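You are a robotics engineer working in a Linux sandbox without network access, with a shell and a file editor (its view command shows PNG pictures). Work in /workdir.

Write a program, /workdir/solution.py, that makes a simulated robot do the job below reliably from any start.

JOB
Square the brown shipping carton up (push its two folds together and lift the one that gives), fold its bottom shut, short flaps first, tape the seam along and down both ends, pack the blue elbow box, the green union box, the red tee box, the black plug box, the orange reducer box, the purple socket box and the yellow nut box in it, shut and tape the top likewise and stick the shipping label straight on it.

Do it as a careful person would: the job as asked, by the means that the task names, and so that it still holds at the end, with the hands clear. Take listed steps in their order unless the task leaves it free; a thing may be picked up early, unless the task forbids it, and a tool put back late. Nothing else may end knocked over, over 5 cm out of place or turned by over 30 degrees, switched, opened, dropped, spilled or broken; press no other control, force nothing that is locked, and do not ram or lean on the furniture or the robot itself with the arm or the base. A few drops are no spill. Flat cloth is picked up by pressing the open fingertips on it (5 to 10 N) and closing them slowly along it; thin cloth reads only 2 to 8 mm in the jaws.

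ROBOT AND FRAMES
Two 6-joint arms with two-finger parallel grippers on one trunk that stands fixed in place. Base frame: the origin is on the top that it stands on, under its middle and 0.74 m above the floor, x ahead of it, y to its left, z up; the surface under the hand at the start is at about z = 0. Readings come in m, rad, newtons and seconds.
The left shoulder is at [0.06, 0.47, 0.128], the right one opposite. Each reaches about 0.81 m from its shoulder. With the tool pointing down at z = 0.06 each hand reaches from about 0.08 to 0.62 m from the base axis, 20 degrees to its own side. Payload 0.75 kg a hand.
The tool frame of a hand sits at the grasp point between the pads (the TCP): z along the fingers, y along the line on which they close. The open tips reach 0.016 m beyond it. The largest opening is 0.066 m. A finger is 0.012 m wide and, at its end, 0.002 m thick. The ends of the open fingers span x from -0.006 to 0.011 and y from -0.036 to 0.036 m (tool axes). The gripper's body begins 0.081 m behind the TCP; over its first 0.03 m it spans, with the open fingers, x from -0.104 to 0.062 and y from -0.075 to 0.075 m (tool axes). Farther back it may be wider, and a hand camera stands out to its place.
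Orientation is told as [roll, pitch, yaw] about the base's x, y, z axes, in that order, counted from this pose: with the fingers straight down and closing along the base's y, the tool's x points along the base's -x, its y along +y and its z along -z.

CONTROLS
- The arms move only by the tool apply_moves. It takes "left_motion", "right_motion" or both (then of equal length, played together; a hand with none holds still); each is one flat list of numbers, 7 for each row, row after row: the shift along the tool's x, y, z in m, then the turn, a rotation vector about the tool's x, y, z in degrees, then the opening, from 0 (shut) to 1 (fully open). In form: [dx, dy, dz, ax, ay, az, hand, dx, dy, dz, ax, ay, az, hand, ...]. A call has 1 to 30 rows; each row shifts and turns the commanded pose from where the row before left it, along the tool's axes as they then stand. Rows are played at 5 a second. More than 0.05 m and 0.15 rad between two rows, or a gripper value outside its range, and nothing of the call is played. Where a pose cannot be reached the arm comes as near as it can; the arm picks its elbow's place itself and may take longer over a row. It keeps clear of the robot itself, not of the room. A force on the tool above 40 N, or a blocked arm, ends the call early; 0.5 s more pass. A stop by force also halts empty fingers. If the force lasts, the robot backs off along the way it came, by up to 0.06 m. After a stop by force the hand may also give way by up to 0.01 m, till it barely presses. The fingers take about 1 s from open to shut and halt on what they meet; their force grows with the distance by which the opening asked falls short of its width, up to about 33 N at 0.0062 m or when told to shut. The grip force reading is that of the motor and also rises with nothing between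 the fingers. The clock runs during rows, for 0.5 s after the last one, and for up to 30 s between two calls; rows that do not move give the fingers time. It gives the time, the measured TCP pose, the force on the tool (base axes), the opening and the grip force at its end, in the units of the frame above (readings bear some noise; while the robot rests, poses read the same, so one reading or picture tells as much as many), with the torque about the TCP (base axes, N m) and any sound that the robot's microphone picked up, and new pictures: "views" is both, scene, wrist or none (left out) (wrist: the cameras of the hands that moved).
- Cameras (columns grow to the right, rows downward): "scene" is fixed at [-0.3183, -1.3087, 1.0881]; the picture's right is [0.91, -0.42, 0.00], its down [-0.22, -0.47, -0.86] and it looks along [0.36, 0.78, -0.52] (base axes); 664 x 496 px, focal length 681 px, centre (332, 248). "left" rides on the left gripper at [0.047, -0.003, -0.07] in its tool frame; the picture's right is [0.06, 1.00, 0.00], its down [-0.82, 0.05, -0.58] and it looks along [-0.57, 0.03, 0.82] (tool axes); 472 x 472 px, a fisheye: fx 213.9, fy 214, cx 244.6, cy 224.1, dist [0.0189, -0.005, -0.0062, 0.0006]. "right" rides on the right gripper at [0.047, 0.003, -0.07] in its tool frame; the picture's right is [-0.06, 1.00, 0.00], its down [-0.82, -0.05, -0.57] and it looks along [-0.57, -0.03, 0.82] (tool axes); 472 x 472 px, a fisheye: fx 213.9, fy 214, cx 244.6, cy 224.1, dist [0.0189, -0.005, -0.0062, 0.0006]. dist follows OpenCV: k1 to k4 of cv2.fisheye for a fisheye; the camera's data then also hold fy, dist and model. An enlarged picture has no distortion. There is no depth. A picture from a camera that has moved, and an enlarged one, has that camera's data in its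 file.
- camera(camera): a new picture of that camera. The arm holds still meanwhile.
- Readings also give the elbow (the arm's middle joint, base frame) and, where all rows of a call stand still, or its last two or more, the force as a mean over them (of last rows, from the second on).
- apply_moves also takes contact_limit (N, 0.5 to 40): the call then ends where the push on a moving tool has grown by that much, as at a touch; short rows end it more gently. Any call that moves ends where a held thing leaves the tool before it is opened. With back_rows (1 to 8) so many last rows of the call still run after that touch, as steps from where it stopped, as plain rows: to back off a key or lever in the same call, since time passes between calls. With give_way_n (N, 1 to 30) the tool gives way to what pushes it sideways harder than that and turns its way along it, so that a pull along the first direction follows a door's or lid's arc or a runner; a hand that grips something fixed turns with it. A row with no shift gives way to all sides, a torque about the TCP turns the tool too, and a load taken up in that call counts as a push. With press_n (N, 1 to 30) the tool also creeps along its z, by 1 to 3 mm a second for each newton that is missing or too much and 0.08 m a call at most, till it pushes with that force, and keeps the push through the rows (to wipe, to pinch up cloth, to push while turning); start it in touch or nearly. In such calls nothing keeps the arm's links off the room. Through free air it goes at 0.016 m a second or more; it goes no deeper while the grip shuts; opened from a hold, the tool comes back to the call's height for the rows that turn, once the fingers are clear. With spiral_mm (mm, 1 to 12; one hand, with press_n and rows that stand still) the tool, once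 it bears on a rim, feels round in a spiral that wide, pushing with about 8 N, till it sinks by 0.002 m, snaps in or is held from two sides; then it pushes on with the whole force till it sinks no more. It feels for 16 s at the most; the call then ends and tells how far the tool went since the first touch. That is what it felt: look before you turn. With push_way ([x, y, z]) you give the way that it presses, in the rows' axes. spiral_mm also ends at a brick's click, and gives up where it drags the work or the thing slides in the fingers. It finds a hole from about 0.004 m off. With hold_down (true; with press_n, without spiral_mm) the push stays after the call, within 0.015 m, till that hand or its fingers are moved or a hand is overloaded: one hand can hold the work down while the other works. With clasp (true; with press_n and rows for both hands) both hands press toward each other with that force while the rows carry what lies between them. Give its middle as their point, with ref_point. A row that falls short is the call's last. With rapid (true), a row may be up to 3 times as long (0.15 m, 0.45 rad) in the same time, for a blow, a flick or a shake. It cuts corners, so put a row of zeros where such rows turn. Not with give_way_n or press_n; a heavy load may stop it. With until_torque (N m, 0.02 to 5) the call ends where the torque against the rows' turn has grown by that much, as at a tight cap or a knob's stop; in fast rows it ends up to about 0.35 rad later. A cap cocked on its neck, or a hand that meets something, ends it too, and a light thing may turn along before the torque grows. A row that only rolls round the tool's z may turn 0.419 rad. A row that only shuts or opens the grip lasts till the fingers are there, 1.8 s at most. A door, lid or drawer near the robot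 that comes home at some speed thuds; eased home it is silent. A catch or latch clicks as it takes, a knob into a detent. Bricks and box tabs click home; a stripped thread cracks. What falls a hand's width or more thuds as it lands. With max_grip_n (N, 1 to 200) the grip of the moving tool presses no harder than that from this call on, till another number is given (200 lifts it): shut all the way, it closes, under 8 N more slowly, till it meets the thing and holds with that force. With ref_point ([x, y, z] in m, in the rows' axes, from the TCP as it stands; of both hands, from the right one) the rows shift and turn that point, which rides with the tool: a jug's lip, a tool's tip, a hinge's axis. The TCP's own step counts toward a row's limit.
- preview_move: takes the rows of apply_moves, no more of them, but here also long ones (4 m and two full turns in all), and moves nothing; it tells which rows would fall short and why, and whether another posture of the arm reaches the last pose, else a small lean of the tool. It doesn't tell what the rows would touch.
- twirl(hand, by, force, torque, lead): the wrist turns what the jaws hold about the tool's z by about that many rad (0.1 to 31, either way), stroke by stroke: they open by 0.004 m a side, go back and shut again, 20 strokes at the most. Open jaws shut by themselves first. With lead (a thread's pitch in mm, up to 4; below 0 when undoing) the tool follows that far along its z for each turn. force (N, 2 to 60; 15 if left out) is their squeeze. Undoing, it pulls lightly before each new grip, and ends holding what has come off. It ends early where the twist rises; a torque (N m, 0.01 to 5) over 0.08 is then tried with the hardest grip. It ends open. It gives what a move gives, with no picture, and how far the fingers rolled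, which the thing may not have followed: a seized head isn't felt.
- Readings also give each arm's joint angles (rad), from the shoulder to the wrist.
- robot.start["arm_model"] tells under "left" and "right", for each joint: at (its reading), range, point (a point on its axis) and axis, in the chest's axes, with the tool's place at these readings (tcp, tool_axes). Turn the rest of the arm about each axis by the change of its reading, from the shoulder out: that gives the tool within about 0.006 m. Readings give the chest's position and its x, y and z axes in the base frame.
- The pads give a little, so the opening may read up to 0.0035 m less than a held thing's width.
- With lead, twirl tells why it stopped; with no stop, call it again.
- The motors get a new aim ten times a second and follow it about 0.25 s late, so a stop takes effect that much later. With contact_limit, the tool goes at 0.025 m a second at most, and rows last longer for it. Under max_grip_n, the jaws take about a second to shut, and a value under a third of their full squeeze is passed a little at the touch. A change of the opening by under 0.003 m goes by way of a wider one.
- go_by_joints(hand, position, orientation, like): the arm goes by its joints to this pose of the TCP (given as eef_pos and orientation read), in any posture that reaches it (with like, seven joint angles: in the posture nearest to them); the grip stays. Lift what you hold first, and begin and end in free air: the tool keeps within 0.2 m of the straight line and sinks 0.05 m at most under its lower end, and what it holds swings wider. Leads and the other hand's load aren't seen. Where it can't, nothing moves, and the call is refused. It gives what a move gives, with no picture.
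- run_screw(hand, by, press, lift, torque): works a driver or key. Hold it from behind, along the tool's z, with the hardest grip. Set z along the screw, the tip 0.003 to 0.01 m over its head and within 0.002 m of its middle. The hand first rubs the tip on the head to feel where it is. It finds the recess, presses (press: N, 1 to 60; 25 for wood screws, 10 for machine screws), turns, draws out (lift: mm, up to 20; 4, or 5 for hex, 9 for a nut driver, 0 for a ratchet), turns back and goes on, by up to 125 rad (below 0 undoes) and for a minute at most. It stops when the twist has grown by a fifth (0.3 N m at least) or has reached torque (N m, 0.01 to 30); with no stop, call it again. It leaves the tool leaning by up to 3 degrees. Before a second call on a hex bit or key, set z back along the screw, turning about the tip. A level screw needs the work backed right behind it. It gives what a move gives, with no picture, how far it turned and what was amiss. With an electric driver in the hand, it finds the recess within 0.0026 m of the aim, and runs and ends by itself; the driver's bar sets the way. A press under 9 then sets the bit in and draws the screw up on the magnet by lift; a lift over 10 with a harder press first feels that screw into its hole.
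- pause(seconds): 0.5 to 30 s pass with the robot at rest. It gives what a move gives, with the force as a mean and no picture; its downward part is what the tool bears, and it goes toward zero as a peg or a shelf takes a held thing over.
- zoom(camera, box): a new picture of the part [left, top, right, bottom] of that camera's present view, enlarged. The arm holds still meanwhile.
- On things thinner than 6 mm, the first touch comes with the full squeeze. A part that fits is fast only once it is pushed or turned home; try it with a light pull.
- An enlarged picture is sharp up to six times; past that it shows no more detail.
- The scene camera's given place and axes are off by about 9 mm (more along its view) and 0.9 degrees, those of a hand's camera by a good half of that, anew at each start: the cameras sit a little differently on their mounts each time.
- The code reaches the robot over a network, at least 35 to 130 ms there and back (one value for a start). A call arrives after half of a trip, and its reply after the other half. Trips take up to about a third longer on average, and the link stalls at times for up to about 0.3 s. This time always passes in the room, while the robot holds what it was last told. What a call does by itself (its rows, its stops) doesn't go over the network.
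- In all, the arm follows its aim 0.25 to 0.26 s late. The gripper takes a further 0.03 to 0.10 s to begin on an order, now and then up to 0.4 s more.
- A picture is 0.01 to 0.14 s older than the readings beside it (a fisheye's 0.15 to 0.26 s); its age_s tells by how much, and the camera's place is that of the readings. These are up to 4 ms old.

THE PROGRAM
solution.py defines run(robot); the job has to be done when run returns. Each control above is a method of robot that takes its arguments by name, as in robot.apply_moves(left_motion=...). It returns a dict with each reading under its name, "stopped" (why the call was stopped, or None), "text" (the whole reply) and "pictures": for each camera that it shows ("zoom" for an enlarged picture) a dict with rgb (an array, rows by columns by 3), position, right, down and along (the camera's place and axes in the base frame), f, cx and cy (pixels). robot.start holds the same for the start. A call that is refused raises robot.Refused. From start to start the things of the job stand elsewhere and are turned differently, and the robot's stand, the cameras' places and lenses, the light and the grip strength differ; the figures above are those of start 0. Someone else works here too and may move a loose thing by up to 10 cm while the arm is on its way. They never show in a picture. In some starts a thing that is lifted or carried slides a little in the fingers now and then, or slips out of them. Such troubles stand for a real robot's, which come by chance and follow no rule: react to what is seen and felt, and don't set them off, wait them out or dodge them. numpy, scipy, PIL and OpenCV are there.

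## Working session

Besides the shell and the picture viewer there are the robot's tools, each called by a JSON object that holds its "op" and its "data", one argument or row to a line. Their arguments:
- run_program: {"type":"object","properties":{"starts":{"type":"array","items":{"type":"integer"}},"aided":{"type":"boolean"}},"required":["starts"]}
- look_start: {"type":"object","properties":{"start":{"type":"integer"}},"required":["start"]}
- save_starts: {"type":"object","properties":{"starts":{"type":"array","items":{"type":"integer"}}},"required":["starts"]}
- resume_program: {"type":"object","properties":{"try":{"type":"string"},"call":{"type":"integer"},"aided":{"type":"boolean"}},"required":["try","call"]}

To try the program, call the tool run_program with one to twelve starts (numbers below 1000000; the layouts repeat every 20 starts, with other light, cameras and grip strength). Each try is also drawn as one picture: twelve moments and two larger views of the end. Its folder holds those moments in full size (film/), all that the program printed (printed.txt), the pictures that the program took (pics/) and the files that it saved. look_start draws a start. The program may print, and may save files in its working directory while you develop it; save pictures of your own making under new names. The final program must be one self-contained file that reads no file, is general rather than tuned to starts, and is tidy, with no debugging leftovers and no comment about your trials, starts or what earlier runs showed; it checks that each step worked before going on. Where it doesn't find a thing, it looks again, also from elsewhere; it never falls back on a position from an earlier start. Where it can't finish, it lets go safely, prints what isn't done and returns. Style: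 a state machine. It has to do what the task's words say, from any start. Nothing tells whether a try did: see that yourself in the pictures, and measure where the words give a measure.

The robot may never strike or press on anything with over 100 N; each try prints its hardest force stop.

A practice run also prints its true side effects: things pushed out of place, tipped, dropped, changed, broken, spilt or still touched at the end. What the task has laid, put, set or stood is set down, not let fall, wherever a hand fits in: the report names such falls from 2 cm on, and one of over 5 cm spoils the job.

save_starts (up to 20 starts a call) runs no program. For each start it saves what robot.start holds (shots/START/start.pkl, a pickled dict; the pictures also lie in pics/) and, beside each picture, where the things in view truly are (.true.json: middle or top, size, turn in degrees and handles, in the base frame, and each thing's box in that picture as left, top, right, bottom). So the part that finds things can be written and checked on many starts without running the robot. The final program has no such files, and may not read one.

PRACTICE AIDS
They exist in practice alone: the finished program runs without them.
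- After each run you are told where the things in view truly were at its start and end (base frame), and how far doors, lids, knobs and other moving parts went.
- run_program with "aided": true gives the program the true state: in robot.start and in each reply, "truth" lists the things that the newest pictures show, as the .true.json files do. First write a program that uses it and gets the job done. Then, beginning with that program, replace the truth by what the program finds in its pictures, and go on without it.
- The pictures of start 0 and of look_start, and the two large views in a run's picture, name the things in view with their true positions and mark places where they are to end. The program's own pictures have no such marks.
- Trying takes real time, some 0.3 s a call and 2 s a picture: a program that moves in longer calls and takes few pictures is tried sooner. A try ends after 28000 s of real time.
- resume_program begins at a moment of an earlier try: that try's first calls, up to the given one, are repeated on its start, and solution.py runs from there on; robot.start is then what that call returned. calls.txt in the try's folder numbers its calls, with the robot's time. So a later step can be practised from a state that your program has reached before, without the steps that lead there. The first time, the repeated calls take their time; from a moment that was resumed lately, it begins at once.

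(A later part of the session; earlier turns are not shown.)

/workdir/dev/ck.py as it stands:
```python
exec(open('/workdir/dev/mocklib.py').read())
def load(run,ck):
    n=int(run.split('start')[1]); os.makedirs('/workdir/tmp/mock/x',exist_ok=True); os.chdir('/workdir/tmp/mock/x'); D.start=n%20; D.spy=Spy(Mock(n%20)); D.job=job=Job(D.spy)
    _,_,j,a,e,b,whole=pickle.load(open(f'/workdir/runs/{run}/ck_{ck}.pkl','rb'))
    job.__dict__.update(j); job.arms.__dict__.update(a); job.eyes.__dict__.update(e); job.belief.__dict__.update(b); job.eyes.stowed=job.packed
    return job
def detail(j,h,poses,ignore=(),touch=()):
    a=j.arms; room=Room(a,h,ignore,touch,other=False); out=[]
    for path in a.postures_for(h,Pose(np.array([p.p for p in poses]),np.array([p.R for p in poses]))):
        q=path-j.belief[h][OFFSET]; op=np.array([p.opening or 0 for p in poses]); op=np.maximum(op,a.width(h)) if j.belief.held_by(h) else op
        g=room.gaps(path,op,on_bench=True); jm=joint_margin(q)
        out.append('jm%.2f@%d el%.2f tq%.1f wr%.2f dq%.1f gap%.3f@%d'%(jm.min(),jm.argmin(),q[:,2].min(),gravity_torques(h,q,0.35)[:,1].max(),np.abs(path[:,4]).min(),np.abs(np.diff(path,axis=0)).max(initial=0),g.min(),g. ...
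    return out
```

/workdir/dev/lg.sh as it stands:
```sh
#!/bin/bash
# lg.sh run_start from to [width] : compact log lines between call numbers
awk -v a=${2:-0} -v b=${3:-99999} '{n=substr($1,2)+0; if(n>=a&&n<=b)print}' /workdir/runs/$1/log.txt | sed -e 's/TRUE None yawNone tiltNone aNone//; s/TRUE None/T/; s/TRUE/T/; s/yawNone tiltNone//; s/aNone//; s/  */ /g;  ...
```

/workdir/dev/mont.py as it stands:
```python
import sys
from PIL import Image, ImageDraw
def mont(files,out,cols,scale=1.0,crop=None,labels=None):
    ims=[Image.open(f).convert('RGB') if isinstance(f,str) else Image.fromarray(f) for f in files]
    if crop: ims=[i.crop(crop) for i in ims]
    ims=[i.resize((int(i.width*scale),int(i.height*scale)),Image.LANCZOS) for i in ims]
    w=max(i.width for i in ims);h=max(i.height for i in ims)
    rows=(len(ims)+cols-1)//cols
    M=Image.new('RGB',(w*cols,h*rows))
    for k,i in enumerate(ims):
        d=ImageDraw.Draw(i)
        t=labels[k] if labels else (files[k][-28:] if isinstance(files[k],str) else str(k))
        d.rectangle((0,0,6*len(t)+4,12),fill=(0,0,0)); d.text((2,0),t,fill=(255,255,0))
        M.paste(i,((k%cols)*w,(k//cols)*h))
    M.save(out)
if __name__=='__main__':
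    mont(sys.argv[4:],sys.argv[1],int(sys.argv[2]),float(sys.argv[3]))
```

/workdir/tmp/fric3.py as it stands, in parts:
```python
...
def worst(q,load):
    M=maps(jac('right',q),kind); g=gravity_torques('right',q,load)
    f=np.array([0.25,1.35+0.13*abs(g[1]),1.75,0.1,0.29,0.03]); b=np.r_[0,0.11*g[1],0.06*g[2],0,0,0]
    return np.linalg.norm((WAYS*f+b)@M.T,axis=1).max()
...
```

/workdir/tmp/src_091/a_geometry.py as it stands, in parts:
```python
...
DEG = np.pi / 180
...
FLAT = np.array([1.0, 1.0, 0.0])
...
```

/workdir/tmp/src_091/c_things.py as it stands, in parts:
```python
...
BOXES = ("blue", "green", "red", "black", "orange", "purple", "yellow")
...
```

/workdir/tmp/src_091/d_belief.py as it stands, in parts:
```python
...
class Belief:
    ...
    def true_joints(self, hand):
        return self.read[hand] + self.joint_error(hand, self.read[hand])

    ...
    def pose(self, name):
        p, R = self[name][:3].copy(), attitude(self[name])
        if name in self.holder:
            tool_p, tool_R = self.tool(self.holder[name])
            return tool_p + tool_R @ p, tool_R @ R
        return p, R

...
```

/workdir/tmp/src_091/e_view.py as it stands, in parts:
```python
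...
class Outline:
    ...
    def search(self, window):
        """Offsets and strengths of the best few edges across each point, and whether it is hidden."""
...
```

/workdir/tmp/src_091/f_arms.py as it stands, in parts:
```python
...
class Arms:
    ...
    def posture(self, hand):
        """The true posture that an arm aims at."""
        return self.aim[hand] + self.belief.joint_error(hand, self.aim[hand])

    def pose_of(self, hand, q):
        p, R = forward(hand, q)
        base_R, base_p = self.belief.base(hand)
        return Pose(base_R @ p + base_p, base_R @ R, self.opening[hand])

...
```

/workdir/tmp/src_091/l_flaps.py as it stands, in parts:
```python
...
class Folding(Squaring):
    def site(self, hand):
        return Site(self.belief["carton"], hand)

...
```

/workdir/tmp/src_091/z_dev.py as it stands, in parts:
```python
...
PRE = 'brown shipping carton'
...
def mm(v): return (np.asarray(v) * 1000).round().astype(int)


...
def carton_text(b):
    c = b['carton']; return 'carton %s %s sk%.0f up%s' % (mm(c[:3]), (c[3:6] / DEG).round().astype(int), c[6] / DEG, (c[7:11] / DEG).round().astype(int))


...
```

```bash
cd /workdir; dev/lg.sh 091_start59 225 395 170 | grep -v "carton \[\|=====" | cut -c1-150 | sed -n '1,24p;40,200p' | grep -v " go \| look " | head -90; ls runs/091_start59/film; python3 dev/mont.py tmp/m1.png 4 0.8 runs/091_start59/looks/373_s.jpg runs/091_start59/looks/373_l.jpg runs/091_start43/looks/375_s.jpg runs/091_start43/looks/375_l.jpg runs/091_start59/looks/24*_s.jpg runs/091_start59/looks/25[0-9]_*.jpg
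```

```text
#225 t440 touch roller[127 2 -46] rot[0 -15 2] r[4 -3 -6] w22 T [316 -48 126] yaw-48.0 tilt90 a88 bB86 fB85 lB90 rB90
#226 t441 apply_moves heard: rip
#226 t441 stick roller[126 4 -42] rot[1 -14 0] r[6 -4 -3] w22 T [316 -48 126] yaw-48.0 tilt90 a88 bB86 fB85 lB90 rB90
#227 t444 apply_moves heard: rip
#227 t444 climb roller[112 12 18] rot[3 -5 2] r[1 0 -3] w22 T [316 -48 126] yaw-48.0 tilt90 a88 bB86 fB86 lB90 rB90
#230 t447 apply_moves heard: rip
#230 t447 edge roller[65 2 16] rot[1 3 0] r[0 -4 14] w22 T [316 -48 126] yaw-48.0 tilt90 a88 bB86 fB86 lB90 rB90
#231 t450 aside roller[64 3 16] rot[1 3 0] l[2 1 -2] w0 T [316 -48 126] yaw-48.0 tilt90 a88 bB86 fB86 lB90 rB90
#232 t455 apply_moves heard: rip, rip, rip
#232 t455 along roller[-91 3 16] rot[1 4 0] r[2 -6 14] w22 T [314 -49 126] yaw-48.0 tilt90 a88 bB87 fB86 lB90 rB90
#233 t458 anchor roller[-92 4 16] rot[0 4 1] l[-2 -4 20] w0 T [312 -51 126] yaw-48.0 tilt90 a88 bB87 fB86 lB90 rB90
#234 t461 apply_moves heard: rip
#234 t461 over roller[-120 3 11] rot[-1 -17 -1] r[1 -4 12] w22 T [312 -52 126] yaw-48.0 tilt90 a88 bB87 fB86 lB90 rB90
#235 t464 tilt roller[-156 -1 -8] rot[-3 -34 0] r[0 2 -8] w22 T [312 -52 126] yaw-48.0 tilt90 a88 bB87 fB86 lB90 rB90
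#236 t466 meet roller[-132 -3 -16] rot[-3 -50 0] r[0 1 -7] w22 T [312 -52 126] yaw-48.0 tilt90 a88 bB87 fB86 lB90 rB90
#237 t468 apply_moves heard: rip
#237 t468 down roller[-126 -6 -37] rot[-3 -53 0] r[-6 0 -3] w22 T [313 -53 126] yaw-47.0 tilt90 a88 bB87 fB86 lB90 rB90
#238 t470 off roller[-148 -3 -33] rot[-3 -43 -2] r[0 0 -2] w22 T [313 -53 126] yaw-47.0 tilt90 a88 bB87 fB86 lB90 rB90
#239 t474 apply_moves heard: snap
#239 t474 tear roller[-126 10 83] rot[0 -3 0] r[1 0 -7] w22 T [313 -54 126] yaw-47.0 tilt90 a88 bB87 fB86 lB90 rB90
#240 t474 snap tear T [313 -54 126] yaw-47.0 tilt90 a88 bB87 fB86 lB90 rB90
#241 t476 leave roller[-72 4 94] rot[0 3 1] l[2 1 -4] w0 r[1 2 -5] w22 T [316 -48 127] yaw-47.0 tilt90 a88 bB87 fB86 lB90 rB90
#270 t549 down l[-7 -1 2] w65 r[11 -12 0] w66 T [306 -28 57] yaw-49.0 tilt86 a88 lB90 rB90
#271 t551 leave l[0 0 -3] w66 r[1 -2 -1] w66 T [304 -26 57] yaw-49.0 tilt86 a88 lB90 rB90
#281 t564 meet l[2 0 0] w0 r[0 0 -1] w0 T [302 -27 57] yaw-49.0 tilt89 a88 
#282 t568 bend l[-1 -4 7] w0 r[1 2 3] w0 T [304 -25 57] yaw-51.0 tilt86 a88 bB86 bT-92 fB86 fT-71
#284 t581 leave l[2 0 0] w0 r[1 -1 1] w0 T [305 -24 57] yaw-50.0 tilt86 a88 bT-56 fT-43
#293 t594 down l[-1 -1 -1] w66 T [305 -24 57] yaw-50.0 tilt86 a88 bB86 fB86 lB90
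#295 t597 lift l[-2 -1 -3] w42 T [305 -24 57] yaw-50.0 tilt86 a88 bB86 bT-56 lB90
#300 t604 above l[1 0 4] w42 T [305 -24 57] yaw-50.0 tilt86 a88 bB86 fB86 fT-43 rB90
#301 t605 down l[1 1 -1] w42 T [305 -24 57] yaw-50.0 tilt86 a88 bB86 fB86 lB90 rB90
#302 t606 open l[1 1 -4] w54 T [305 -24 57] yaw-50.0 tilt86 a88 bB86 fB86 lB90 rB90
#303 t609 leave l[0 -1 1] w54 T [305 -24 57] yaw-50.0 tilt86 a88 bT-56 fT-43
#309 t618 down l[0 -1 -1] w66 T yaw-50.0 tilt86 a88 fT-43 lB90
#311 t621 lift l[0 -1 -3] w41 T yaw-50.0 tilt86 a88 fT-43 lB90
#316 t629 above l[1 1 -2] w41 T [305 -24 57] yaw-50.0 tilt86 a88 bB86 fB86 fT-43 lB90
#317 t630 down l[1 1 0] w41 T [306 -25 57] yaw-50.0 tilt86 a88 bB86 fB86 lB90 rB90
#318 t632 open l[0 1 0] w53 T [309 -28 57] yaw-50.0 tilt86 a88 bB86 fB86 lB90 rB90
#319 t635 leave l[1 0 1] w53 T [309 -28 57] yaw-50.0 tilt86 a88 bT-56 fT-43
#325 t643 down l[0 -1 0] w66 T yaw-50.0 tilt86 a88 fB86 lB90
#327 t646 lift l[0 -1 -1] w42 T yaw-50.0 tilt86 a88 fB86 lB90
#332 t655 above l[0 -2 6] w42 T [309 -28 57] yaw-50.0 tilt86 a88 bB86 bT-56 fB86 rB90
#333 t656 down l[-1 -1 -2] w42 T [309 -28 57] yaw-50.0 tilt86 a88 bB86 fB86 lB90 rB90
#334 t658 open l[-2 0 -3] w53 T [309 -28 57] yaw-50.0 tilt86 a88 bB86 fB86 lB90 rB90
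#335 t660 leave l[0 -1 0] w53 T [309 -28 57] yaw-50.0 tilt86 a88 bT-56 fT-43
#341 t668 down l[0 -1 4] w19 T yaw-50.0 tilt86 a88 lB90
#342 t670 l[0 2 4] w19 T yaw-50.0 tilt86 a88 fT-43 lB90
#343 t672 leave l[2 1 1] w19 T yaw-50.0 tilt86 a88 fT-43 lB90
#351 t681 down l[2 0 2] w66 T yaw-50.0 tilt86 a88 fT-43 lB90
#353 t684 lift l[1 1 -1] w42 T yaw-50.0 tilt86 a88 fT-43 lB90
#358 t691 above l[-1 0 -1] w42 T [309 -28 57] yaw-50.0 tilt86 a88 bB86 bT-56 fB86 lB90
#359 t692 down l[-1 -1 -1] w42 T [309 -28 57] yaw-50.0 tilt86 a88 bB86 fB86 lB90 rB90
#360 t694 open l[-1 -1 -1] w53 T [310 -30 57] yaw-50.0 tilt87 a88 bB86 fB86 lB90 rB90
#361 t696 leave l[2 0 2] w53 T [310 -28 57] yaw-50.0 tilt86 a88 bT-56 fT-42
#362 t696 found black [268 -39 18] [220. -0. -0.]
#367 t705 down l[1 3 1] w66 T yaw-50.0 tilt86 a88 fT-42
#369 t708 lift l[2 1 0] w42 T yaw-50.0 tilt86 a88 fT-42
#374 t714 above l[1 -2 13] w42 T [310 -28 57] yaw-50.0 tilt86 a88 bB86 bT-56 lB90
#374 t714 TROUBLE run:1704 < script_run:3574 < pack_box:3076 < do_pack:3314 :: the left hand jammed at 'above'
#382 t727 above l[2 0 5] w42 T [310 -28 57] yaw-50.0 tilt86 a88 fB86 fT-42 rB90
#383 t728 down l[2 1 0] w42 T [310 -28 57] yaw-50.0 tilt86 a88 bB86 fB86 fT-42 rB90
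#384 t730 open l[2 1 -1] w54 T [310 -28 57] yaw-50.0 tilt86 a88 bB86 fB86 fT-42 rB90
#385 t732 leave l[1 -1 2] w54 T [310 -28 57] yaw-50.0 tilt86 a88 bT-56 fT-42
#391 t742 down l[2 1 2] w66 T [310 -28 57] yaw-50.0 tilt86 a88 bT-56 fT-42
#393 t745 lift l[1 2 1] w41 T [310 -28 57] yaw-50.0 tilt86 a88 bT-56 fT-42
00_0s.png
01_47s.png
02_80s.png
03_123s.png
04_155s.png
05_247s.png
06_317s.png
07_464s.png
08_588s.png
09_809s.png
10_969s.png
11_1120s.png
```

View /workdir/tmp/m1.png

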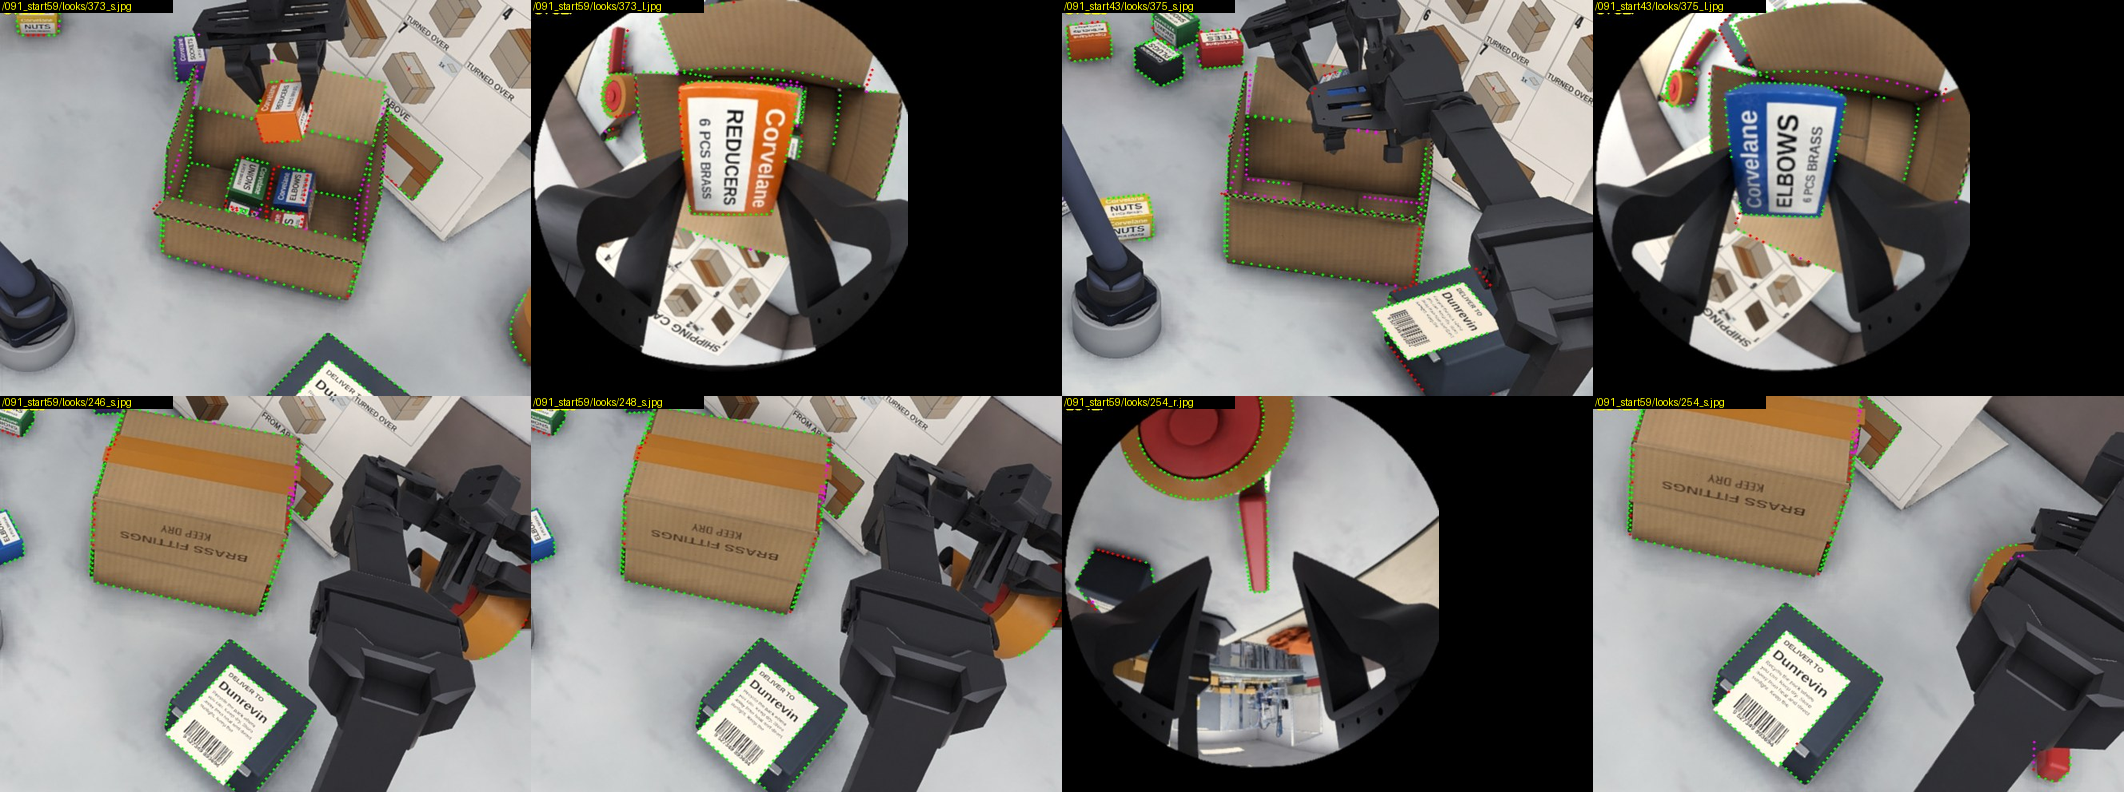

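```bash
cd /workdir; cat > tmp/tilts.py <<'E'
import sys,glob,re,os
for d in sorted(sum([glob.glob(f'/workdir/runs/{r}_start*') for r in sys.argv[1:]],[])):
    out=[];state='';t={}
    for l in open(d+'/log.txt'):
        w=l.split()
        if '=====' in l: state=w[3]
        if len(w)<3: continue
        if state=='tape' and w[2] in('hold','edge','along') and w[2] not in t: t[w[2]]=' '.join(re.findall(r' [bf]B\d+',l))+' '+(re.search(r'\] (?:rot\[[^\]]*\] )?[lr]\[([^\]]*)\]',l) or [0,''])[1]
        if state in('pack','take_label') and 'tilt' in l and 'tiltNone' not in l: t[state]=re.search(r'tilt(\d+)',l).group(1)
    print(os.path.basename(d),{k:' '.join(v.split()) for k,v in t.items()})
E
python3 tmp/tilts.py 084 091; cat src/l_flaps.py | sed -n 1,60p; grep -n "class Carton" -A62 src/c_things.py
```

```text
084_start20 {'hold': 'bB90 fB90 2 -3 11', 'edge': 'bB90 fB90 -2 -6 13', 'along': 'bB90 fB90 2 -4 13', 'pack': '90', 'take_label': '90'}
084_start21 {}
084_start22 {'hold': 'bB90 fB90 0 -3 12', 'edge': 'bB90 fB90 -2 -8 14', 'along': 'bB90 fB90 2 -7 15', 'pack': '90', 'take_label': '90'}
084_start23 {'hold': 'bB89 fB89 -2 -2 12', 'edge': 'bB90 fB90 -2 -4 13', 'along': 'bB90 fB90 0 -4 12', 'pack': '90'}
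084_start30 {'hold': 'bB90 fB89 -2 0 12', 'edge': 'bB90 fB90 -3 -5 13', 'along': 'bB90 fB90 1 -4 14', 'pack': '90', 'take_label': '90'}
084_start31 {'hold': 'bB88 fB88 -1 1 14', 'edge': 'bB90 fB90 -3 -6 16', 'along': 'bB90 fB90 1 -5 16', 'pack': '90'}
084_start32 {'hold': 'bB90 fB90 -2 -1 11', 'edge': 'bB90 fB90 0 -3 12', 'along': 'bB90 fB90 4 -3 12', 'pack': '90'}
084_start33 {'hold': 'bB85 fB84 0 0 17', 'edge': 'bB89 fB90 -1 -3 11', 'along': 'bB89 fB90 0 -4 11', 'pack': '90', 'take_label': '90'}
084_start34 {'hold': 'bB90 fB90 2 3 12', 'edge': 'bB90 fB90 -2 -6 14', 'along': 'bB90 fB90 1 -3 14', 'pack': '90', 'take_label': '90'}
084_start35 {'hold': 'bB90 fB90 -1 -2 11', 'edge': 'bB90 fB90 -3 -6 12', 'along': 'bB90 fB90 0 -4 12', 'pack': '90'}
084_start38 {'hold': 'bB90 fB90 -1 -3 12', 'edge': 'bB90 fB90 -5 -6 17', 'along': 'bB90 fB90 1 -5 16', 'pack': '90'}
084_start39 {'hold': 'bB86 fB85 0 0 15', 'edge': 'bB86 fB87 -4 -5 15', 'along': 'bB86 fB87 1 -4 15', 'pack': '93'}
091_start40 {'hold': 'bB90 fB90 -1 -1 11', 'edge': 'bB90 fB90 1 -6 8', 'along': 'bB90 fB90 1 -6 9', 'pack': '90', 'take_label': '90'}
091_start41 {}
091_start42 {'hold': 'bB90 fB90 -1 -2 11', 'edge': 'bB90 fB90 -1 -4 13', 'along': 'bB90 fB90 1 -6 13', 'pack': '90', 'take_label': '90'}
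091_start43 {'hold': 'bB82 fB83 2 1 19', 'edge': 'bB87 fB87 -3 -5 16', 'along': 'bB87 fB87 1 -4 16', 'pack': '93', 'take_label': '92'}
091_start44 {'hold': 'bB84 fB84 -1 -2 17', 'edge': 'bB86 fB87 -2 -4 13', 'along': 'bB86 fB87 0 -4 13', 'pack': '93'}
091_start45 {'hold': 'bB84 fB83 1 -1 18', 'edge': 'bB86 fB86 -3 -7 14', 'along': 'bB86 fB86 2 -4 14', 'pack': '94', 'take_label': '91'}
091_start46 {'hold': 'bB84 fB83 -1 0 17', 'edge': 'bB86 fB86 -4 -6 15', 'along': 'bB86 fB86 1 -4 14'}
091_start48 {'hold': 'bB90 fB90 -1 -1 11', 'edge': 'bB90 fB90 1 -4 8', 'along': 'bB90 fB90 2 -2 9'}
091_start49 {'hold': 'bB88 fB88 3 2 14', 'edge': 'bB88 fB88 -2 -5 12', 'along': 'bB88 fB88 2 -3 13', 'pack': '92', 'take_label': '90'}
091_start51 {}
091_start58 {'hold': 'bB90 fB90 -2 -2 11', 'edge': 'bB90 fB90 0 -5 11', 'along': 'bB90 fB90 1 -5 10', 'pack': '90', 'take_label': '90'}
091_start59 {'hold': 'bB86 fB85 1 0 16', 'edge': 'bB86 fB86 0 -4 14', 'along': 'bB87 fB86 2 -6 14', 'pack': '86', 'take_label': '88'}
# ---------------------------------------------------------------- folding the flaps

END, HALF = (LENGTH + CARD) / 2, (WIDTH + CARD) / 2
OWN_LONG = {"left": BACK, "right": FRONT}
UPPER_FLAPS = [("carton", 4 + flap) for flap in range(4)]
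SHORT_FLAPS = [UPPER_FLAPS[RIGHT], UPPER_FLAPS[LEFT]]
CREASED, TUCKED, SPRUNG_BACK, SPLAYED = 55, 86, 53, -47
JAMMED = 0.015  # a short flap that holds a hand back by more has met the walls of a skewed carton


def swung(fold, radius, offset):
    """How far inward and up from its hinge a point lies that is offset toward a folded flap's outer face."""
    s, c = np.sin(fold * DEG), np.cos(fold * DEG)
    return radius * s - offset * c, radius * c + offset * s


def finger_pose(point, which, R, flip, opening):
    """The pose that brings one fingertip to a point: that on the side -y of the axes R (which = 1), or the other (-1)."""
    return tip_pose(point + which * (opening / 2 + 0.0015) * R[:, 1], rolled(R, flip), opening)


class Site:
    """A hand's frame at the standing carton: s runs along the seam, w across it, z up from the carton's middle.

    The right hand's frame is turned half round, so each hand has its own short flap at -s and its own long one at +w.
    """

    def __init__(self, state, hand):
        self.middle, self.R = state[:3].copy(), turn(2, state[3] + (hand == "right") * np.pi)

    def point(self, s, w, z):
        return self.middle + self.R @ [s, w, z]

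    def top(self, s, w, height=0.0):
        """A point over the shut flaps."""
        return self.point(s, w, LONG_HINGE + CARD / 2 + height)

    def axes(self, azimuth, pitch, roll=0.0):
        return self.R @ turn(2, azimuth * DEG) @ turn(1, pitch * DEG) @ turn(0, roll * DEG) @ FINGERS_LEVEL

    def by_short(self, inward, up, w):
        return self.point(inward - END, w, SHORT_HINGE + 0.001 + up)

    def by_long(self, inward, up, s):
        return self.point(s, HALF - inward, LONG_HINGE + up)


class Folding(Squaring):
    def site(self, hand):
        return Site(self.belief["carton"], hand)

    def folds(self):
        """The folds of the upper long and short flaps, in degrees."""
        upper = self.belief["carton"][UPPER:LOWER] / DEG
        return upper[[FRONT, BACK]], upper[[RIGHT, LEFT]]

    def expect_flaps(self, front=None, back=None, short=None, doubt=6, shift=0.005):
        """The flaps are about to be worked on and should end at these folds."""
        self.eyes.doubts = [self.belief["carton"].copy()]
        self.belief.loosen("carton", carton_noise(shift, 500 * shift, 400 * shift))
76:class Carton:
77-    """Four hinged walls and eight flaps.
78-
79-    The state goes on with the angle between the front and the end walls, and the folds of the
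80-    upper and the lower flaps (inward is positive) in the order front, right, back, left.
81-    The carton's x runs along the seam and its z toward the upper flaps.
82-    """
83-
84-    def __init__(self):
85-        self.hinges = np.array([LONG_HINGE, SHORT_HINGE] * 2)
86-        walls = [cuboid(span, CARD, 2 * h, "card") for span, h in zip([LENGTH, WIDTH] * 2, self.hinges)]
87-        flaps = [cuboid(span, CARD, FLAP, "card") for span in [LENGTH, WIDTH - 0.006] * 2]
88-        self.solids = walls + flaps + flaps
89-
90-    @staticmethod
91-    def folds(skew):
92-        across = WIDTH / 2 * np.array([np.cos(skew), np.sin(skew), 0])
93-        return np.array([i * LENGTH / 2 * X + j * across for i, j in ((-1, -1), (1, -1), (1, 1), (-1, 1))])
94-
95-    def place(self, state):
96-        folds = self.folds(state[SKEW])
97-        following = folds[[1, 2, 3, 0]]
98-        along = unit(following - folds)
99-        inward = np.column_stack([-along[:, 1], along[:, 0], np.zeros(4)])
100-        middles = (folds + following) / 2 - CARD / 2 * inward
101-        axes, centres = [np.stack([along, inward, np.tile(Z, (4, 1))], axis=2)], [middles]
102-        for first, up in ((UPPER, 1), (LOWER, -1)):
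103-            c, s = np.cos(state[first:first + 4, None]), np.sin(state[first:first + 4, None])
104-            outward = c * up * Z + s * inward
105-            axes.append(np.stack([up * along, c * inward - s * up * Z, outward], axis=2))
106-            centres.append(middles + up * self.hinges[:, None] * Z + FLAP / 2 * outward)
107-        R = attitude(state)
108-        return R @ np.concatenate(axes), state[:3] + np.concatenate(centres) @ R.T
109-
110-
111-class Fingers:
112-    """A hand's two fingers in its tool frame; the state is the opening."""
113-
114-    def __init__(self):
115-        self.solids = []
116-        for side in (1, -1):
117-            root, middle, end = ((x0, x1, *sorted((-0.001 * side, y * side))) for x0, x1, y in
118-                                 ((-0.022, 0.03, 0.055), (-0.008, 0.016, 0.021), (-0.0005, 0.009, 0.001)))
119-            front = Solid(rectangle(*middle, -0.02), rectangle(*end, 0.02), "black")
120-            rear = Solid(rectangle(*root, -0.025), rectangle(*middle, 0.025), "black")
121-            front.drawn[4:8] = rear.drawn[:] = False
122-            self.solids += [front, rear]
123-
124-    @staticmethod
125-    def place(state):
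126-        y = state[0] / 2 + 0.001
127-        return np.array([np.eye(3)] * 4), np.array([(0, s * y, TIP - back) for s in (1, -1) for back in (0.02, 0.065)])
128-
129-
130-BOXES = ("blue", "green", "red", "black", "orange", "purple", "yellow")
131-BOX_SIZE = np.array([0.06, 0.042, 0.036])
132-PRINT_AT = np.array([0, -0.006, 0.018])
133-FEEDER_SIZE, LABEL_ON_FEEDER = np.array([0.117, 0.1065, 0.073]), np.array([0, -0.026, 0.039])
134-LABEL_WIDTH, LABEL_LENGTH = 0.076, 0.114
135-ROLL, ROLLER = np.array([0.035, 0.0095, 0]), np.array([0.1415, -0.0495, 0])
136-ROLLER_RADIUS, GUN_WIDTH = 0.012, 0.058
137-
138-
```

```bash
cd /workdir; cat > tmp/pk.py <<'E'
exec(open('/workdir/dev/ck.py').read())
run,n=sys.argv[1],int(sys.argv[2])
bd,vs,a,k,_,truth=pickle.load(open(f'/workdir/runs/{run}/looks/{n:03d}.pkl','rb'))
f=sorted(glob.glob(f'/workdir/runs/{run}/ck_{n+1:03d}_recover.pkl'))[0]
j=load(run,os.path.basename(f)[3:-4]); b=j.belief; S=j.site('left'); print(carton_text(b))
for name in BOXES:
    t=next((x for kk,x in truth.items() if kk.startswith(name) and kk.endswith('box')),None)
    if name in j.packed or name in b.holder: print(name,mm((b.pose(name)[0]-S.middle*FLAT)@S.R),(b[name][3:6]/DEG).round(),'true',t and (mm((t['centre']-S.middle*FLAT)@S.R),t['yaw'],t['tilt'],t['n']))
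print([ (kk[22:],x.get('now'),x['n'],mm((x['centre']-S.middle*FLAT)@S.R)) for kk,x in truth.items() if kk.startswith(PRE) and 'bottom' not in kk])
q=b.true_joints('left'); print('tcp',mm((j.arms.pose_of('left',q).p-S.middle*FLAT)@S.R), worst(j,'left',q[None],np.array([0.042]),touch=['carton',*j.packed]), worst(j,'left',q[None],np.array([0.042]),touch=[]))
q=j.arms.posture('left'); print('aim',mm((j.arms.pose_of('left',q).p-S.middle*FLAT)@S.R), worst(j,'left',q[None],np.array([0.042]),touch=['carton',*j.packed]))
E
python3 tmp/pk.py 091_start59 373; python3 tmp/pk.py 091_start59 423;  python3 tmp/pk.py 091_start43 375;  python3 tmp/pk.py 091_start43 430; grep "jammed at 'above'" -B6 runs/091_start43/log.txt runs/091_start59/log.txt runs/091_start45/log.txt | grep " go l\| above" | grep -v TROUBLE | cut -c1-130; sed -n 60,118p src/b_arm.py
```

```text
carton [308 -33  57] [-50  -3   0] sk92 up[-54   0 -45   2]
blue [20 37 26] [42. -0.  0.] true (array([27, 41, 27]), 40.0, 11, 373)
green [-29  37  26] [39.  0.  0.] true (array([-33,  40,  26]), -139.0, 9, 373)
red [ 24 -32  27] [-139.    0.    0.] true (array([ 30, -29,  31]), 41.0, 11, 373)
black [-25 -37  18] [220.  -0.  -0.] true (array([-30, -34,  31]), -140.0, 11, 373)
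orange [-26 -34  92] [  -1. -178.   -0.] true (array([  1, -10, 225]), 38.0, 22, 373)
carton [307 -33  57] [-50  -3   0] sk92 up[-54   0 -45   2]
blue [26 38 26] [42. -0.  0.] true (array([28, 41, 27]), 41.0, 11, 423)
green [-29  38  26] [39.  0.  0.] true (array([-33,  41,  26]), -139.0, 9, 423)
red [ 30 -33  28] [-137.    0.    0.] true (array([ 30, -28,  31]), 41.0, 11, 423)
black [-25 -38  20] [220.  -0.  -0.] true (array([-30, -33,  31]), -140.0, 11, 423)
orange [29 37 62] [42. -0.  0.] true (array([25, 41, 63]), -139.0, 11, 423)
purple [-22  38  62] [-140.   -0.    0.] true (array([-26,  41,  62]), -139.0, 9, 423)
yellow [-28 -35  94] [  -0. -179.   -1.] true (array([  0,  -2, 220]), 38.0, 22, 423)
carton [297 -34  58] [-52  -1   0] sk92 up[-50   0 -48   1]
blue [ 29 -33  66] [ 179. -180.   -1.] true (array([  1, -15, 220]), -145.0, 29, 375)
carton [304 -36  57] [-50  -1   0] sk92 up[-39   0 -48   1]
blue [20 30 26] [-138.    0.    0.] true (array([23, 26, 26]), 40.0, 11, 430)
green [-26  32  26] [36.  0.  0.] true (array([-34,  29,  26]), -141.0, 9, 430)
red [ 29 -34  67] [-180. -179.    0.] true (array([  1, -15, 222]), -143.0, 30, 430)
runs/091_start43/log.txt-#372 t772   go l 0.30 ['blue', (0.028, -0.033), 0.01, 5, 6, 1] q[-1.1  0.4  1.1 -0.1  1.1 -1.7]
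runs/091_start43/log.txt-#376 t779    above  l[ 1  0 12] w42 TRUE [291 -32  56] yaw-50.0 tilt93 a88 bB87 bT-43 fB87 rB90
runs/091_start43/log.txt-#397 t813   go l 0.22 ['green', (0.028, -0.033), 0.01, 5, 6, 1] q[-1.1  0.4  1.2 -0.1  1.1 -1.8]
runs/091_start43/log.txt-#401 t824    above  l[ 0  0 13] w41 TRUE [296 -28  56] yaw-50.0 tilt87 a88 bB87 bT-43 fB87 rB90
runs/091_start43/log.txt-#427 t859   go l 0.30 ['red', (0.028, -0.033), 0.01, 5, 6, 1] q[-1.1  0.4  1.1 -0.1  1.1 -1.8]
runs/091_start43/log.txt-#431 t867    above  l[ 0 -1 13] w42 TRUE [300 -34  56] yaw-50.0 tilt87 a88 bB87 bT-43 fB87 rB90
runs/091_start43/log.txt-#451 t892   go l 0.27 ['black', (0.028, -0.033), 0.01, 5, 6, 1] q[-1.1  0.4  1.1 -0.1  1.1 -1.7]
runs/091_start43/log.txt-#455 t899    above  l[ 0 -2 14] w41 TRUE [300 -34  56] yaw-50.0 tilt87 a88 bB87 bT-43 rB90
runs/091_start43/log.txt-#459 t903   go l 0.18 ['black', (0.028, -0.033), 0.01, 5, 3, 1] q[-1.1  0.4  1.1 -0.1  1.1 -1.7]
runs/091_start43/log.txt-#463 t908    above  l[ 0 -1 13] w41 TRUE [300 -34  56] yaw-50.0 tilt87 a88 bB87 bT-43 rB90
runs/091_start59/log.txt-#370 t708   go l 0.77 ['orange', (-0.028, -0.033), 0.04, -8, 0, 1] q[-1.1  0.5  0.9 -0.1  1.4 -1.7]
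runs/091_start59/log.txt-#374 t714    above  l[ 1 -2 13] w42 TRUE [310 -28  57] yaw-50.0 tilt86 a88 bB86 bT-56 lB90
runs/091_start59/log.txt-#394 t745   go l 0.78 ['purple', (-0.028, -0.033), 0.04, -8, 0, 1] q[-1.1  0.5  0.9 -0.1  1.4 -1.8]
runs/091_start59/log.txt-#398 t752    above  l[ 2  1 12] w41 TRUE [310 -28  57] yaw-50.0 tilt86 a88 bB86 bT-56 lB90
runs/091_start59/log.txt-#420 t786   go l 0.74 ['yellow', (-0.028, -0.033), 0.04, -8, 0, 1] q[-1.1  0.5  0.9 -0.1  1.4 -1.7]
runs/091_start59/log.txt-#424 t793    above  l[ 0  0 13] w41 TRUE [310 -29  57] yaw-50.0 tilt86 a88 bB86 bT-56 lB90
runs/091_start59/log.txt-#427 t796   go l 0.59 ['yellow', (-0.028, -0.033), 0.04, -8, 0, 1] q[-1.1  0.5  0.9 -0.1  1.4 -1.8]
runs/091_start59/log.txt-#431 t800    above  l[ 1  0 14] w41 TRUE [310 -29  57] yaw-50.0 tilt86 a88 bB86 bT-56 lB90
runs/091_start45/log.txt-#391 t756   go l 0.31 ['green', (0.028, -0.033), 0.01, 5, 3, 1] q[-1.   0.4  1.2 -0.1  1.1 -1.8]
runs/091_start45/log.txt-#395 t764    above  l[ 1 -3 12] w42 TRUE [340  -5  57] yaw-46.0 tilt86 a88 bB86 bT-56 fB86 rB90
    masses = [(0.8, (shoulder + elbow) / 2, 1), (0.7, (elbow + wrist) / 2, 2),
              (0.9, wrist + R @ [-0.01, 0, 0.08], 5), (load, tcp + R @ [0.07, 0, -0.03], 5)]
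    torques = np.zeros(np.shape(q))
    for j, pivot in enumerate((shoulder, shoulder, elbow, wrist, wrist, wrist)):
        moment = sum(mass * (centre - pivot) for mass, centre, last in masses if last >= j)
        axis = frames[j][..., JOINT_AXES[j]]
        torques[..., j] = 9.81 * (moment[..., 0] * axis[..., 1] - moment[..., 1] * axis[..., 0])
    return torques


def joint_lag(torques, way):
    """How far the joints come to rest from their aim, by load and last direction of travel."""
    t = torques
    rising = np.array([-4, -4.3 + t[1], -6.5 + 0.83 * t[2], -5, -5.5 + 6 * t[4], -4.5])
    falling = np.array([4, 11.1 + 4.7 * t[1], 1.2 + 3.8 * t[2], 5, 5.8 + 6 * t[4], 4.2])
    return (rising * (1 + way) + falling * (1 - way)) / 2000


FINGER_BALLS = np.array([[0.004, 0.002, 0.010, 0.006], [0.004, 0.007, -0.008, 0.011],
                         [0.004, 0.015, -0.032, 0.018], [0.004, 0.021, -0.06, 0.023]])
BODY_BALLS = np.array([[0, 0.055, -0.1, 0.021], [0, -0.055, -0.1, 0.021], [0, 0.02, -0.104, 0.025],
                       [0, -0.02, -0.104, 0.025], [0.044, 0, -0.088, 0.019], [-0.045, 0, -0.11, 0.027],
                       [-0.079, 0, -0.108, 0.026], [0, 0, -0.148, 0.037]])
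UPPER_BALLS, ARM_BALLS, FINGERS, LOAD = 3, 10, slice(10, 18), slice(26, None)


def arm_balls(hand, q, opening, carried=()):
    """Balls (x, y, z, radius) that cover an arm, its hand and what it holds, for an array of postures."""
    elbow, wrist, tcp, frames = links(hand, np.atleast_2d(q))
    own = np.vstack([FINGER_BALLS, FINGER_BALLS * [1, -1, 1, 1], BODY_BALLS, *carried])
    apart = np.outer(np.r_[[0.5] * 4, [-0.5] * 4, np.zeros(len(own) - 8)], Y)
    local = own[:, :3] + np.reshape(opening, (-1, 1, 1)) * apart
    centres = [SHOULDER[hand] + t * frames[1][..., 2] for t in (0.09, 0.16, 0.23)]
    centres += [elbow + frames[1] @ [-0.04, side, 0] for side in (-0.022, 0.022)]
    centres += [elbow + t * (wrist - elbow) for t in np.linspace(0.12, 1, 5)]
    centres = np.concatenate([np.stack(centres, axis=1), tcp[:, None] + local @ frames[5].transpose(0, 2, 1)], axis=1)
    radii = np.r_[0.03, 0.028, 0.028, 0.04, 0.04, 0.04, 0.033, 0.033, 0.036, 0.04, own[:, 3]]
    return np.concatenate([centres, np.broadcast_to(radii[:, None], centres.shape[:2] + (1,))], axis=2)


def ball_gaps(a, b):
    """Least gap between two sets of balls, per posture."""
    gaps = np.linalg.norm(a[:, :, None, :3] - b[:, None, :, :3], axis=3) - a[:, :, None, 3] - b[:, None, :, 3]
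    return gaps.min(axis=(1, 2))


def read_pose(reply, hand):
    roll, pitch, yaw = reply[hand + "_orientation"]
    R = turn(2, yaw) @ turn(1, pitch) @ turn(0, roll) @ FINGERS_DOWN
    return np.array(reply[hand + "_eef_pos"], float), R


def read_joints(reply, hand):
    q = np.array(reply[hand + "_joint angles"], float)[[0, 1, 3, 4, 5, 6]]
    if hand == "left":
        q[[0, 3, 5]] *= -1
    return q

Traceback (most recent call last):
  File "/workdir/tmp/pk.py", line 9, in <module>
    print([ (kk[22:],x.get('now'),x['n'],mm((x['centre']-S.middle*FLAT)@S.R)) for kk,x in truth.items() if kk.startswith(PRE) and 'bottom' not in kk])
                                             ~^^^^^^^^^^
KeyError: 'centre'
Traceback (most recent call last):
  File "/workdir/tmp/pk.py", line 9, in <module>
    print([ (kk[22:],x.get('now'),x['n'],mm((x['centre']-S.middle*FLAT)@S.R)) for kk,x in truth.items() if kk.startswith(PRE) and 'bottom' not in kk])
                                             ~^^^^^^^^^^
KeyError: 'centre'
Traceback (most recent call last):
  File "/workdir/tmp/pk.py", line 9, in <module>
    print([ (kk[22:],x.get('now'),x['n'],mm((x['centre']-S.middle*FLAT)@S.R)) for kk,x in truth.items() if kk.startswith(PRE) and 'bottom' not in kk])
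                                             ~^^^^^^^^^^
KeyError: 'centre'
Traceback (most recent call last):
  File "/workdir/tmp/pk.py", line 9, in <module>
    print([ (kk[22:],x.get('now'),x['n'],mm((x['centre']-S.middle*FLAT)@S.R)) for kk,x in truth.items() if kk.startswith(PRE) and 'bottom' not in kk])
                                             ~^^^^^^^^^^
KeyError: 'centre'
```

```bash
cd /workdir; sed -i "s/and 'bottom' not in kk\])/and 'bottom' not in kk and 'centre' in x])/" tmp/pk.py; python3 tmp/pk.py 091_start59 373 | tail -3;  python3 tmp/pk.py 091_start43 375 | tail -3; awk '$1>=372&&$1<=376' runs/091_start59/ft.txt | cut -c1-200;  awk '$1>=375&&$1<=377' runs/091_start43/ft.txt | cut -c1-200; dev/lg.sh 091_start59 374 384 200; grep -n "CARTON_FLOOR\|ON_BOTTOM *[,=]" src/*.py | head
```

```text
[('', None, 373, array([-5, 81, 52])), ('right top flap', 0.0, 373, array([110,  10, 142])), ('right wall', 87.5, 357, array([108,   4,  57])), ('back top flap', -55.5, 373, array([   2, -100,  136])), ('back wall', 92.5, 373, array([  1, -73,  62])), ('left wall', 87.5, 373, array([-114,    4,   57])), ('left top flap', 0.0, 373, array([-114,    9,  142])), ('front top flap', -42.5, 373, array([ -5, 111, 129]))]
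tcp [-24 -22 106] pose0 ball18 ('carton', 7) 33 pose0 ball27 ('carton', 0) -2
aim [-26 -22  93] pose0 ball18 ('carton', 7) 27
[('', None, 375, array([-10,  73,  60])), ('left wall', 87.6, 372, array([-116,   -7,   56])), ('back wall', 92.4, 375, array([  1, -80,  52])), ('front top flap', -53.2, 375, array([-11, 100, 135])), ('back top flap', -43.4, 375, array([   2, -110,  129])), ('left top flap', 1.1, 375, array([-115,  -11,  141])), ('right wall', 87.6, 375, array([107,  -1,  56])), ('right top flap', -0.8, 375, array([108,  -5, 141]))]
tcp [ 27 -23  80] pose0 ball19 ('carton', 5) 19 pose0 ball26 ('carton', 0) 0
aim [ 27 -24  67] pose0 ball19 ('carton', 5) 17
374 0 0.05 -1.133 0.911 0.541 -0.049 1.862 -1.827 -1.0 -1.0 1.0 1.0 -1.0 0.31 7.6 -16.0 3.6 0.2 0.15 0.02
375 1 0.0 0.236 -0.424 1.988 -0.096 1.213 0.26 -1.0 -1.0 1.0 -1.0 0.99 1.0 -1.2 0.7 -2.4 0.01 -0.29 -0.01
376 1 0.0 1.082 -0.297 1.904 -0.01 0.995 0.03 1.0 1.0 -1.0 1.0 -1.0 -1.0 -3.8 -9.3 -5.2 -0.35 0.09 0.0
376 0 0.05 -1.152 0.86 0.712 -0.017 1.482 -1.859 -1.0 -1.0 1.0 0.71 -1.0 1.0 6.9 -16.9 2.8 0.28 0.04 -0.03
377 0 0.05 -1.145 0.916 0.421 -0.019 1.742 -1.874 1.0 1.0 -1.0 0.51 1.0 -1.0 -11.5 23.8 -7.7 -0.14 -0.16 0.01
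#374 t714 above l[1 -2 13] w42 T [310 -28 57] yaw-50.0 tilt86 a88 bB86 bT-56 lB90
#374 t714 TROUBLE run:1704 < script_run:3574 < pack_box:3076 < do_pack:3314 :: the left hand jammed at 'above'
#374 t714 ===== recover cpu 50 pics 138 real 930
#374 t714 ===== pack cpu 50 pics 138 real 930
#374 t714 go r 0.98 q[1.1 -0.3 1.9 -0. 1. 0. ]
#378 t718 look rs 0.2s car 226/237 ora 9/12[-2,-4,-1] 
#378 t718 go l 0.60 ['orange', (0.028, 0.033), 0.04, 5, 0, 1] q[-1.1 0.4 1.1 0.1 1.1 1.3]
#381 t725 look ls 0.2s car 211/219 blu 14/23 red 6/15 bla 25/29[,0,-7,-12] ora 48/74[,1,-4,-1] 
#382 t727 above l[2 0 5] w42 T [310 -28 57] yaw-50.0 tilt86 a88 fB86 fT-42 rB90
#383 t728 down l[2 1 0] w42 T [310 -28 57] yaw-50.0 tilt86 a88 bB86 fB86 fT-42 rB90
#384 t730 open l[2 1 -1] w54 T [310 -28 57] yaw-50.0 tilt86 a88 bB86 fB86 fT-42 rB90
src/c_things.py:73:ON_FLAPS, ON_BOTTOM, CARTON_FLOOR = LONG_HINGE + FLAP, LONG_HINGE + CARD / 2, 2 * CARD
src/o_packing.py:15:        return max([CARTON_FLOOR] + [1 - cast(point, -Z[None], solids)[0][0] for point in points if solids])
src/o_packing.py:49:        return min(self.score(self.packing, self.packings(BOXES[0], [slot], [CARTON_FLOOR], [1]), touch=["carton"]) for slot in SLOTS)
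src/y_job.py:88:        self.eyes.floors = (0, CARTON_FLOOR, CARTON_FLOOR + BOX_SIZE[2])
```

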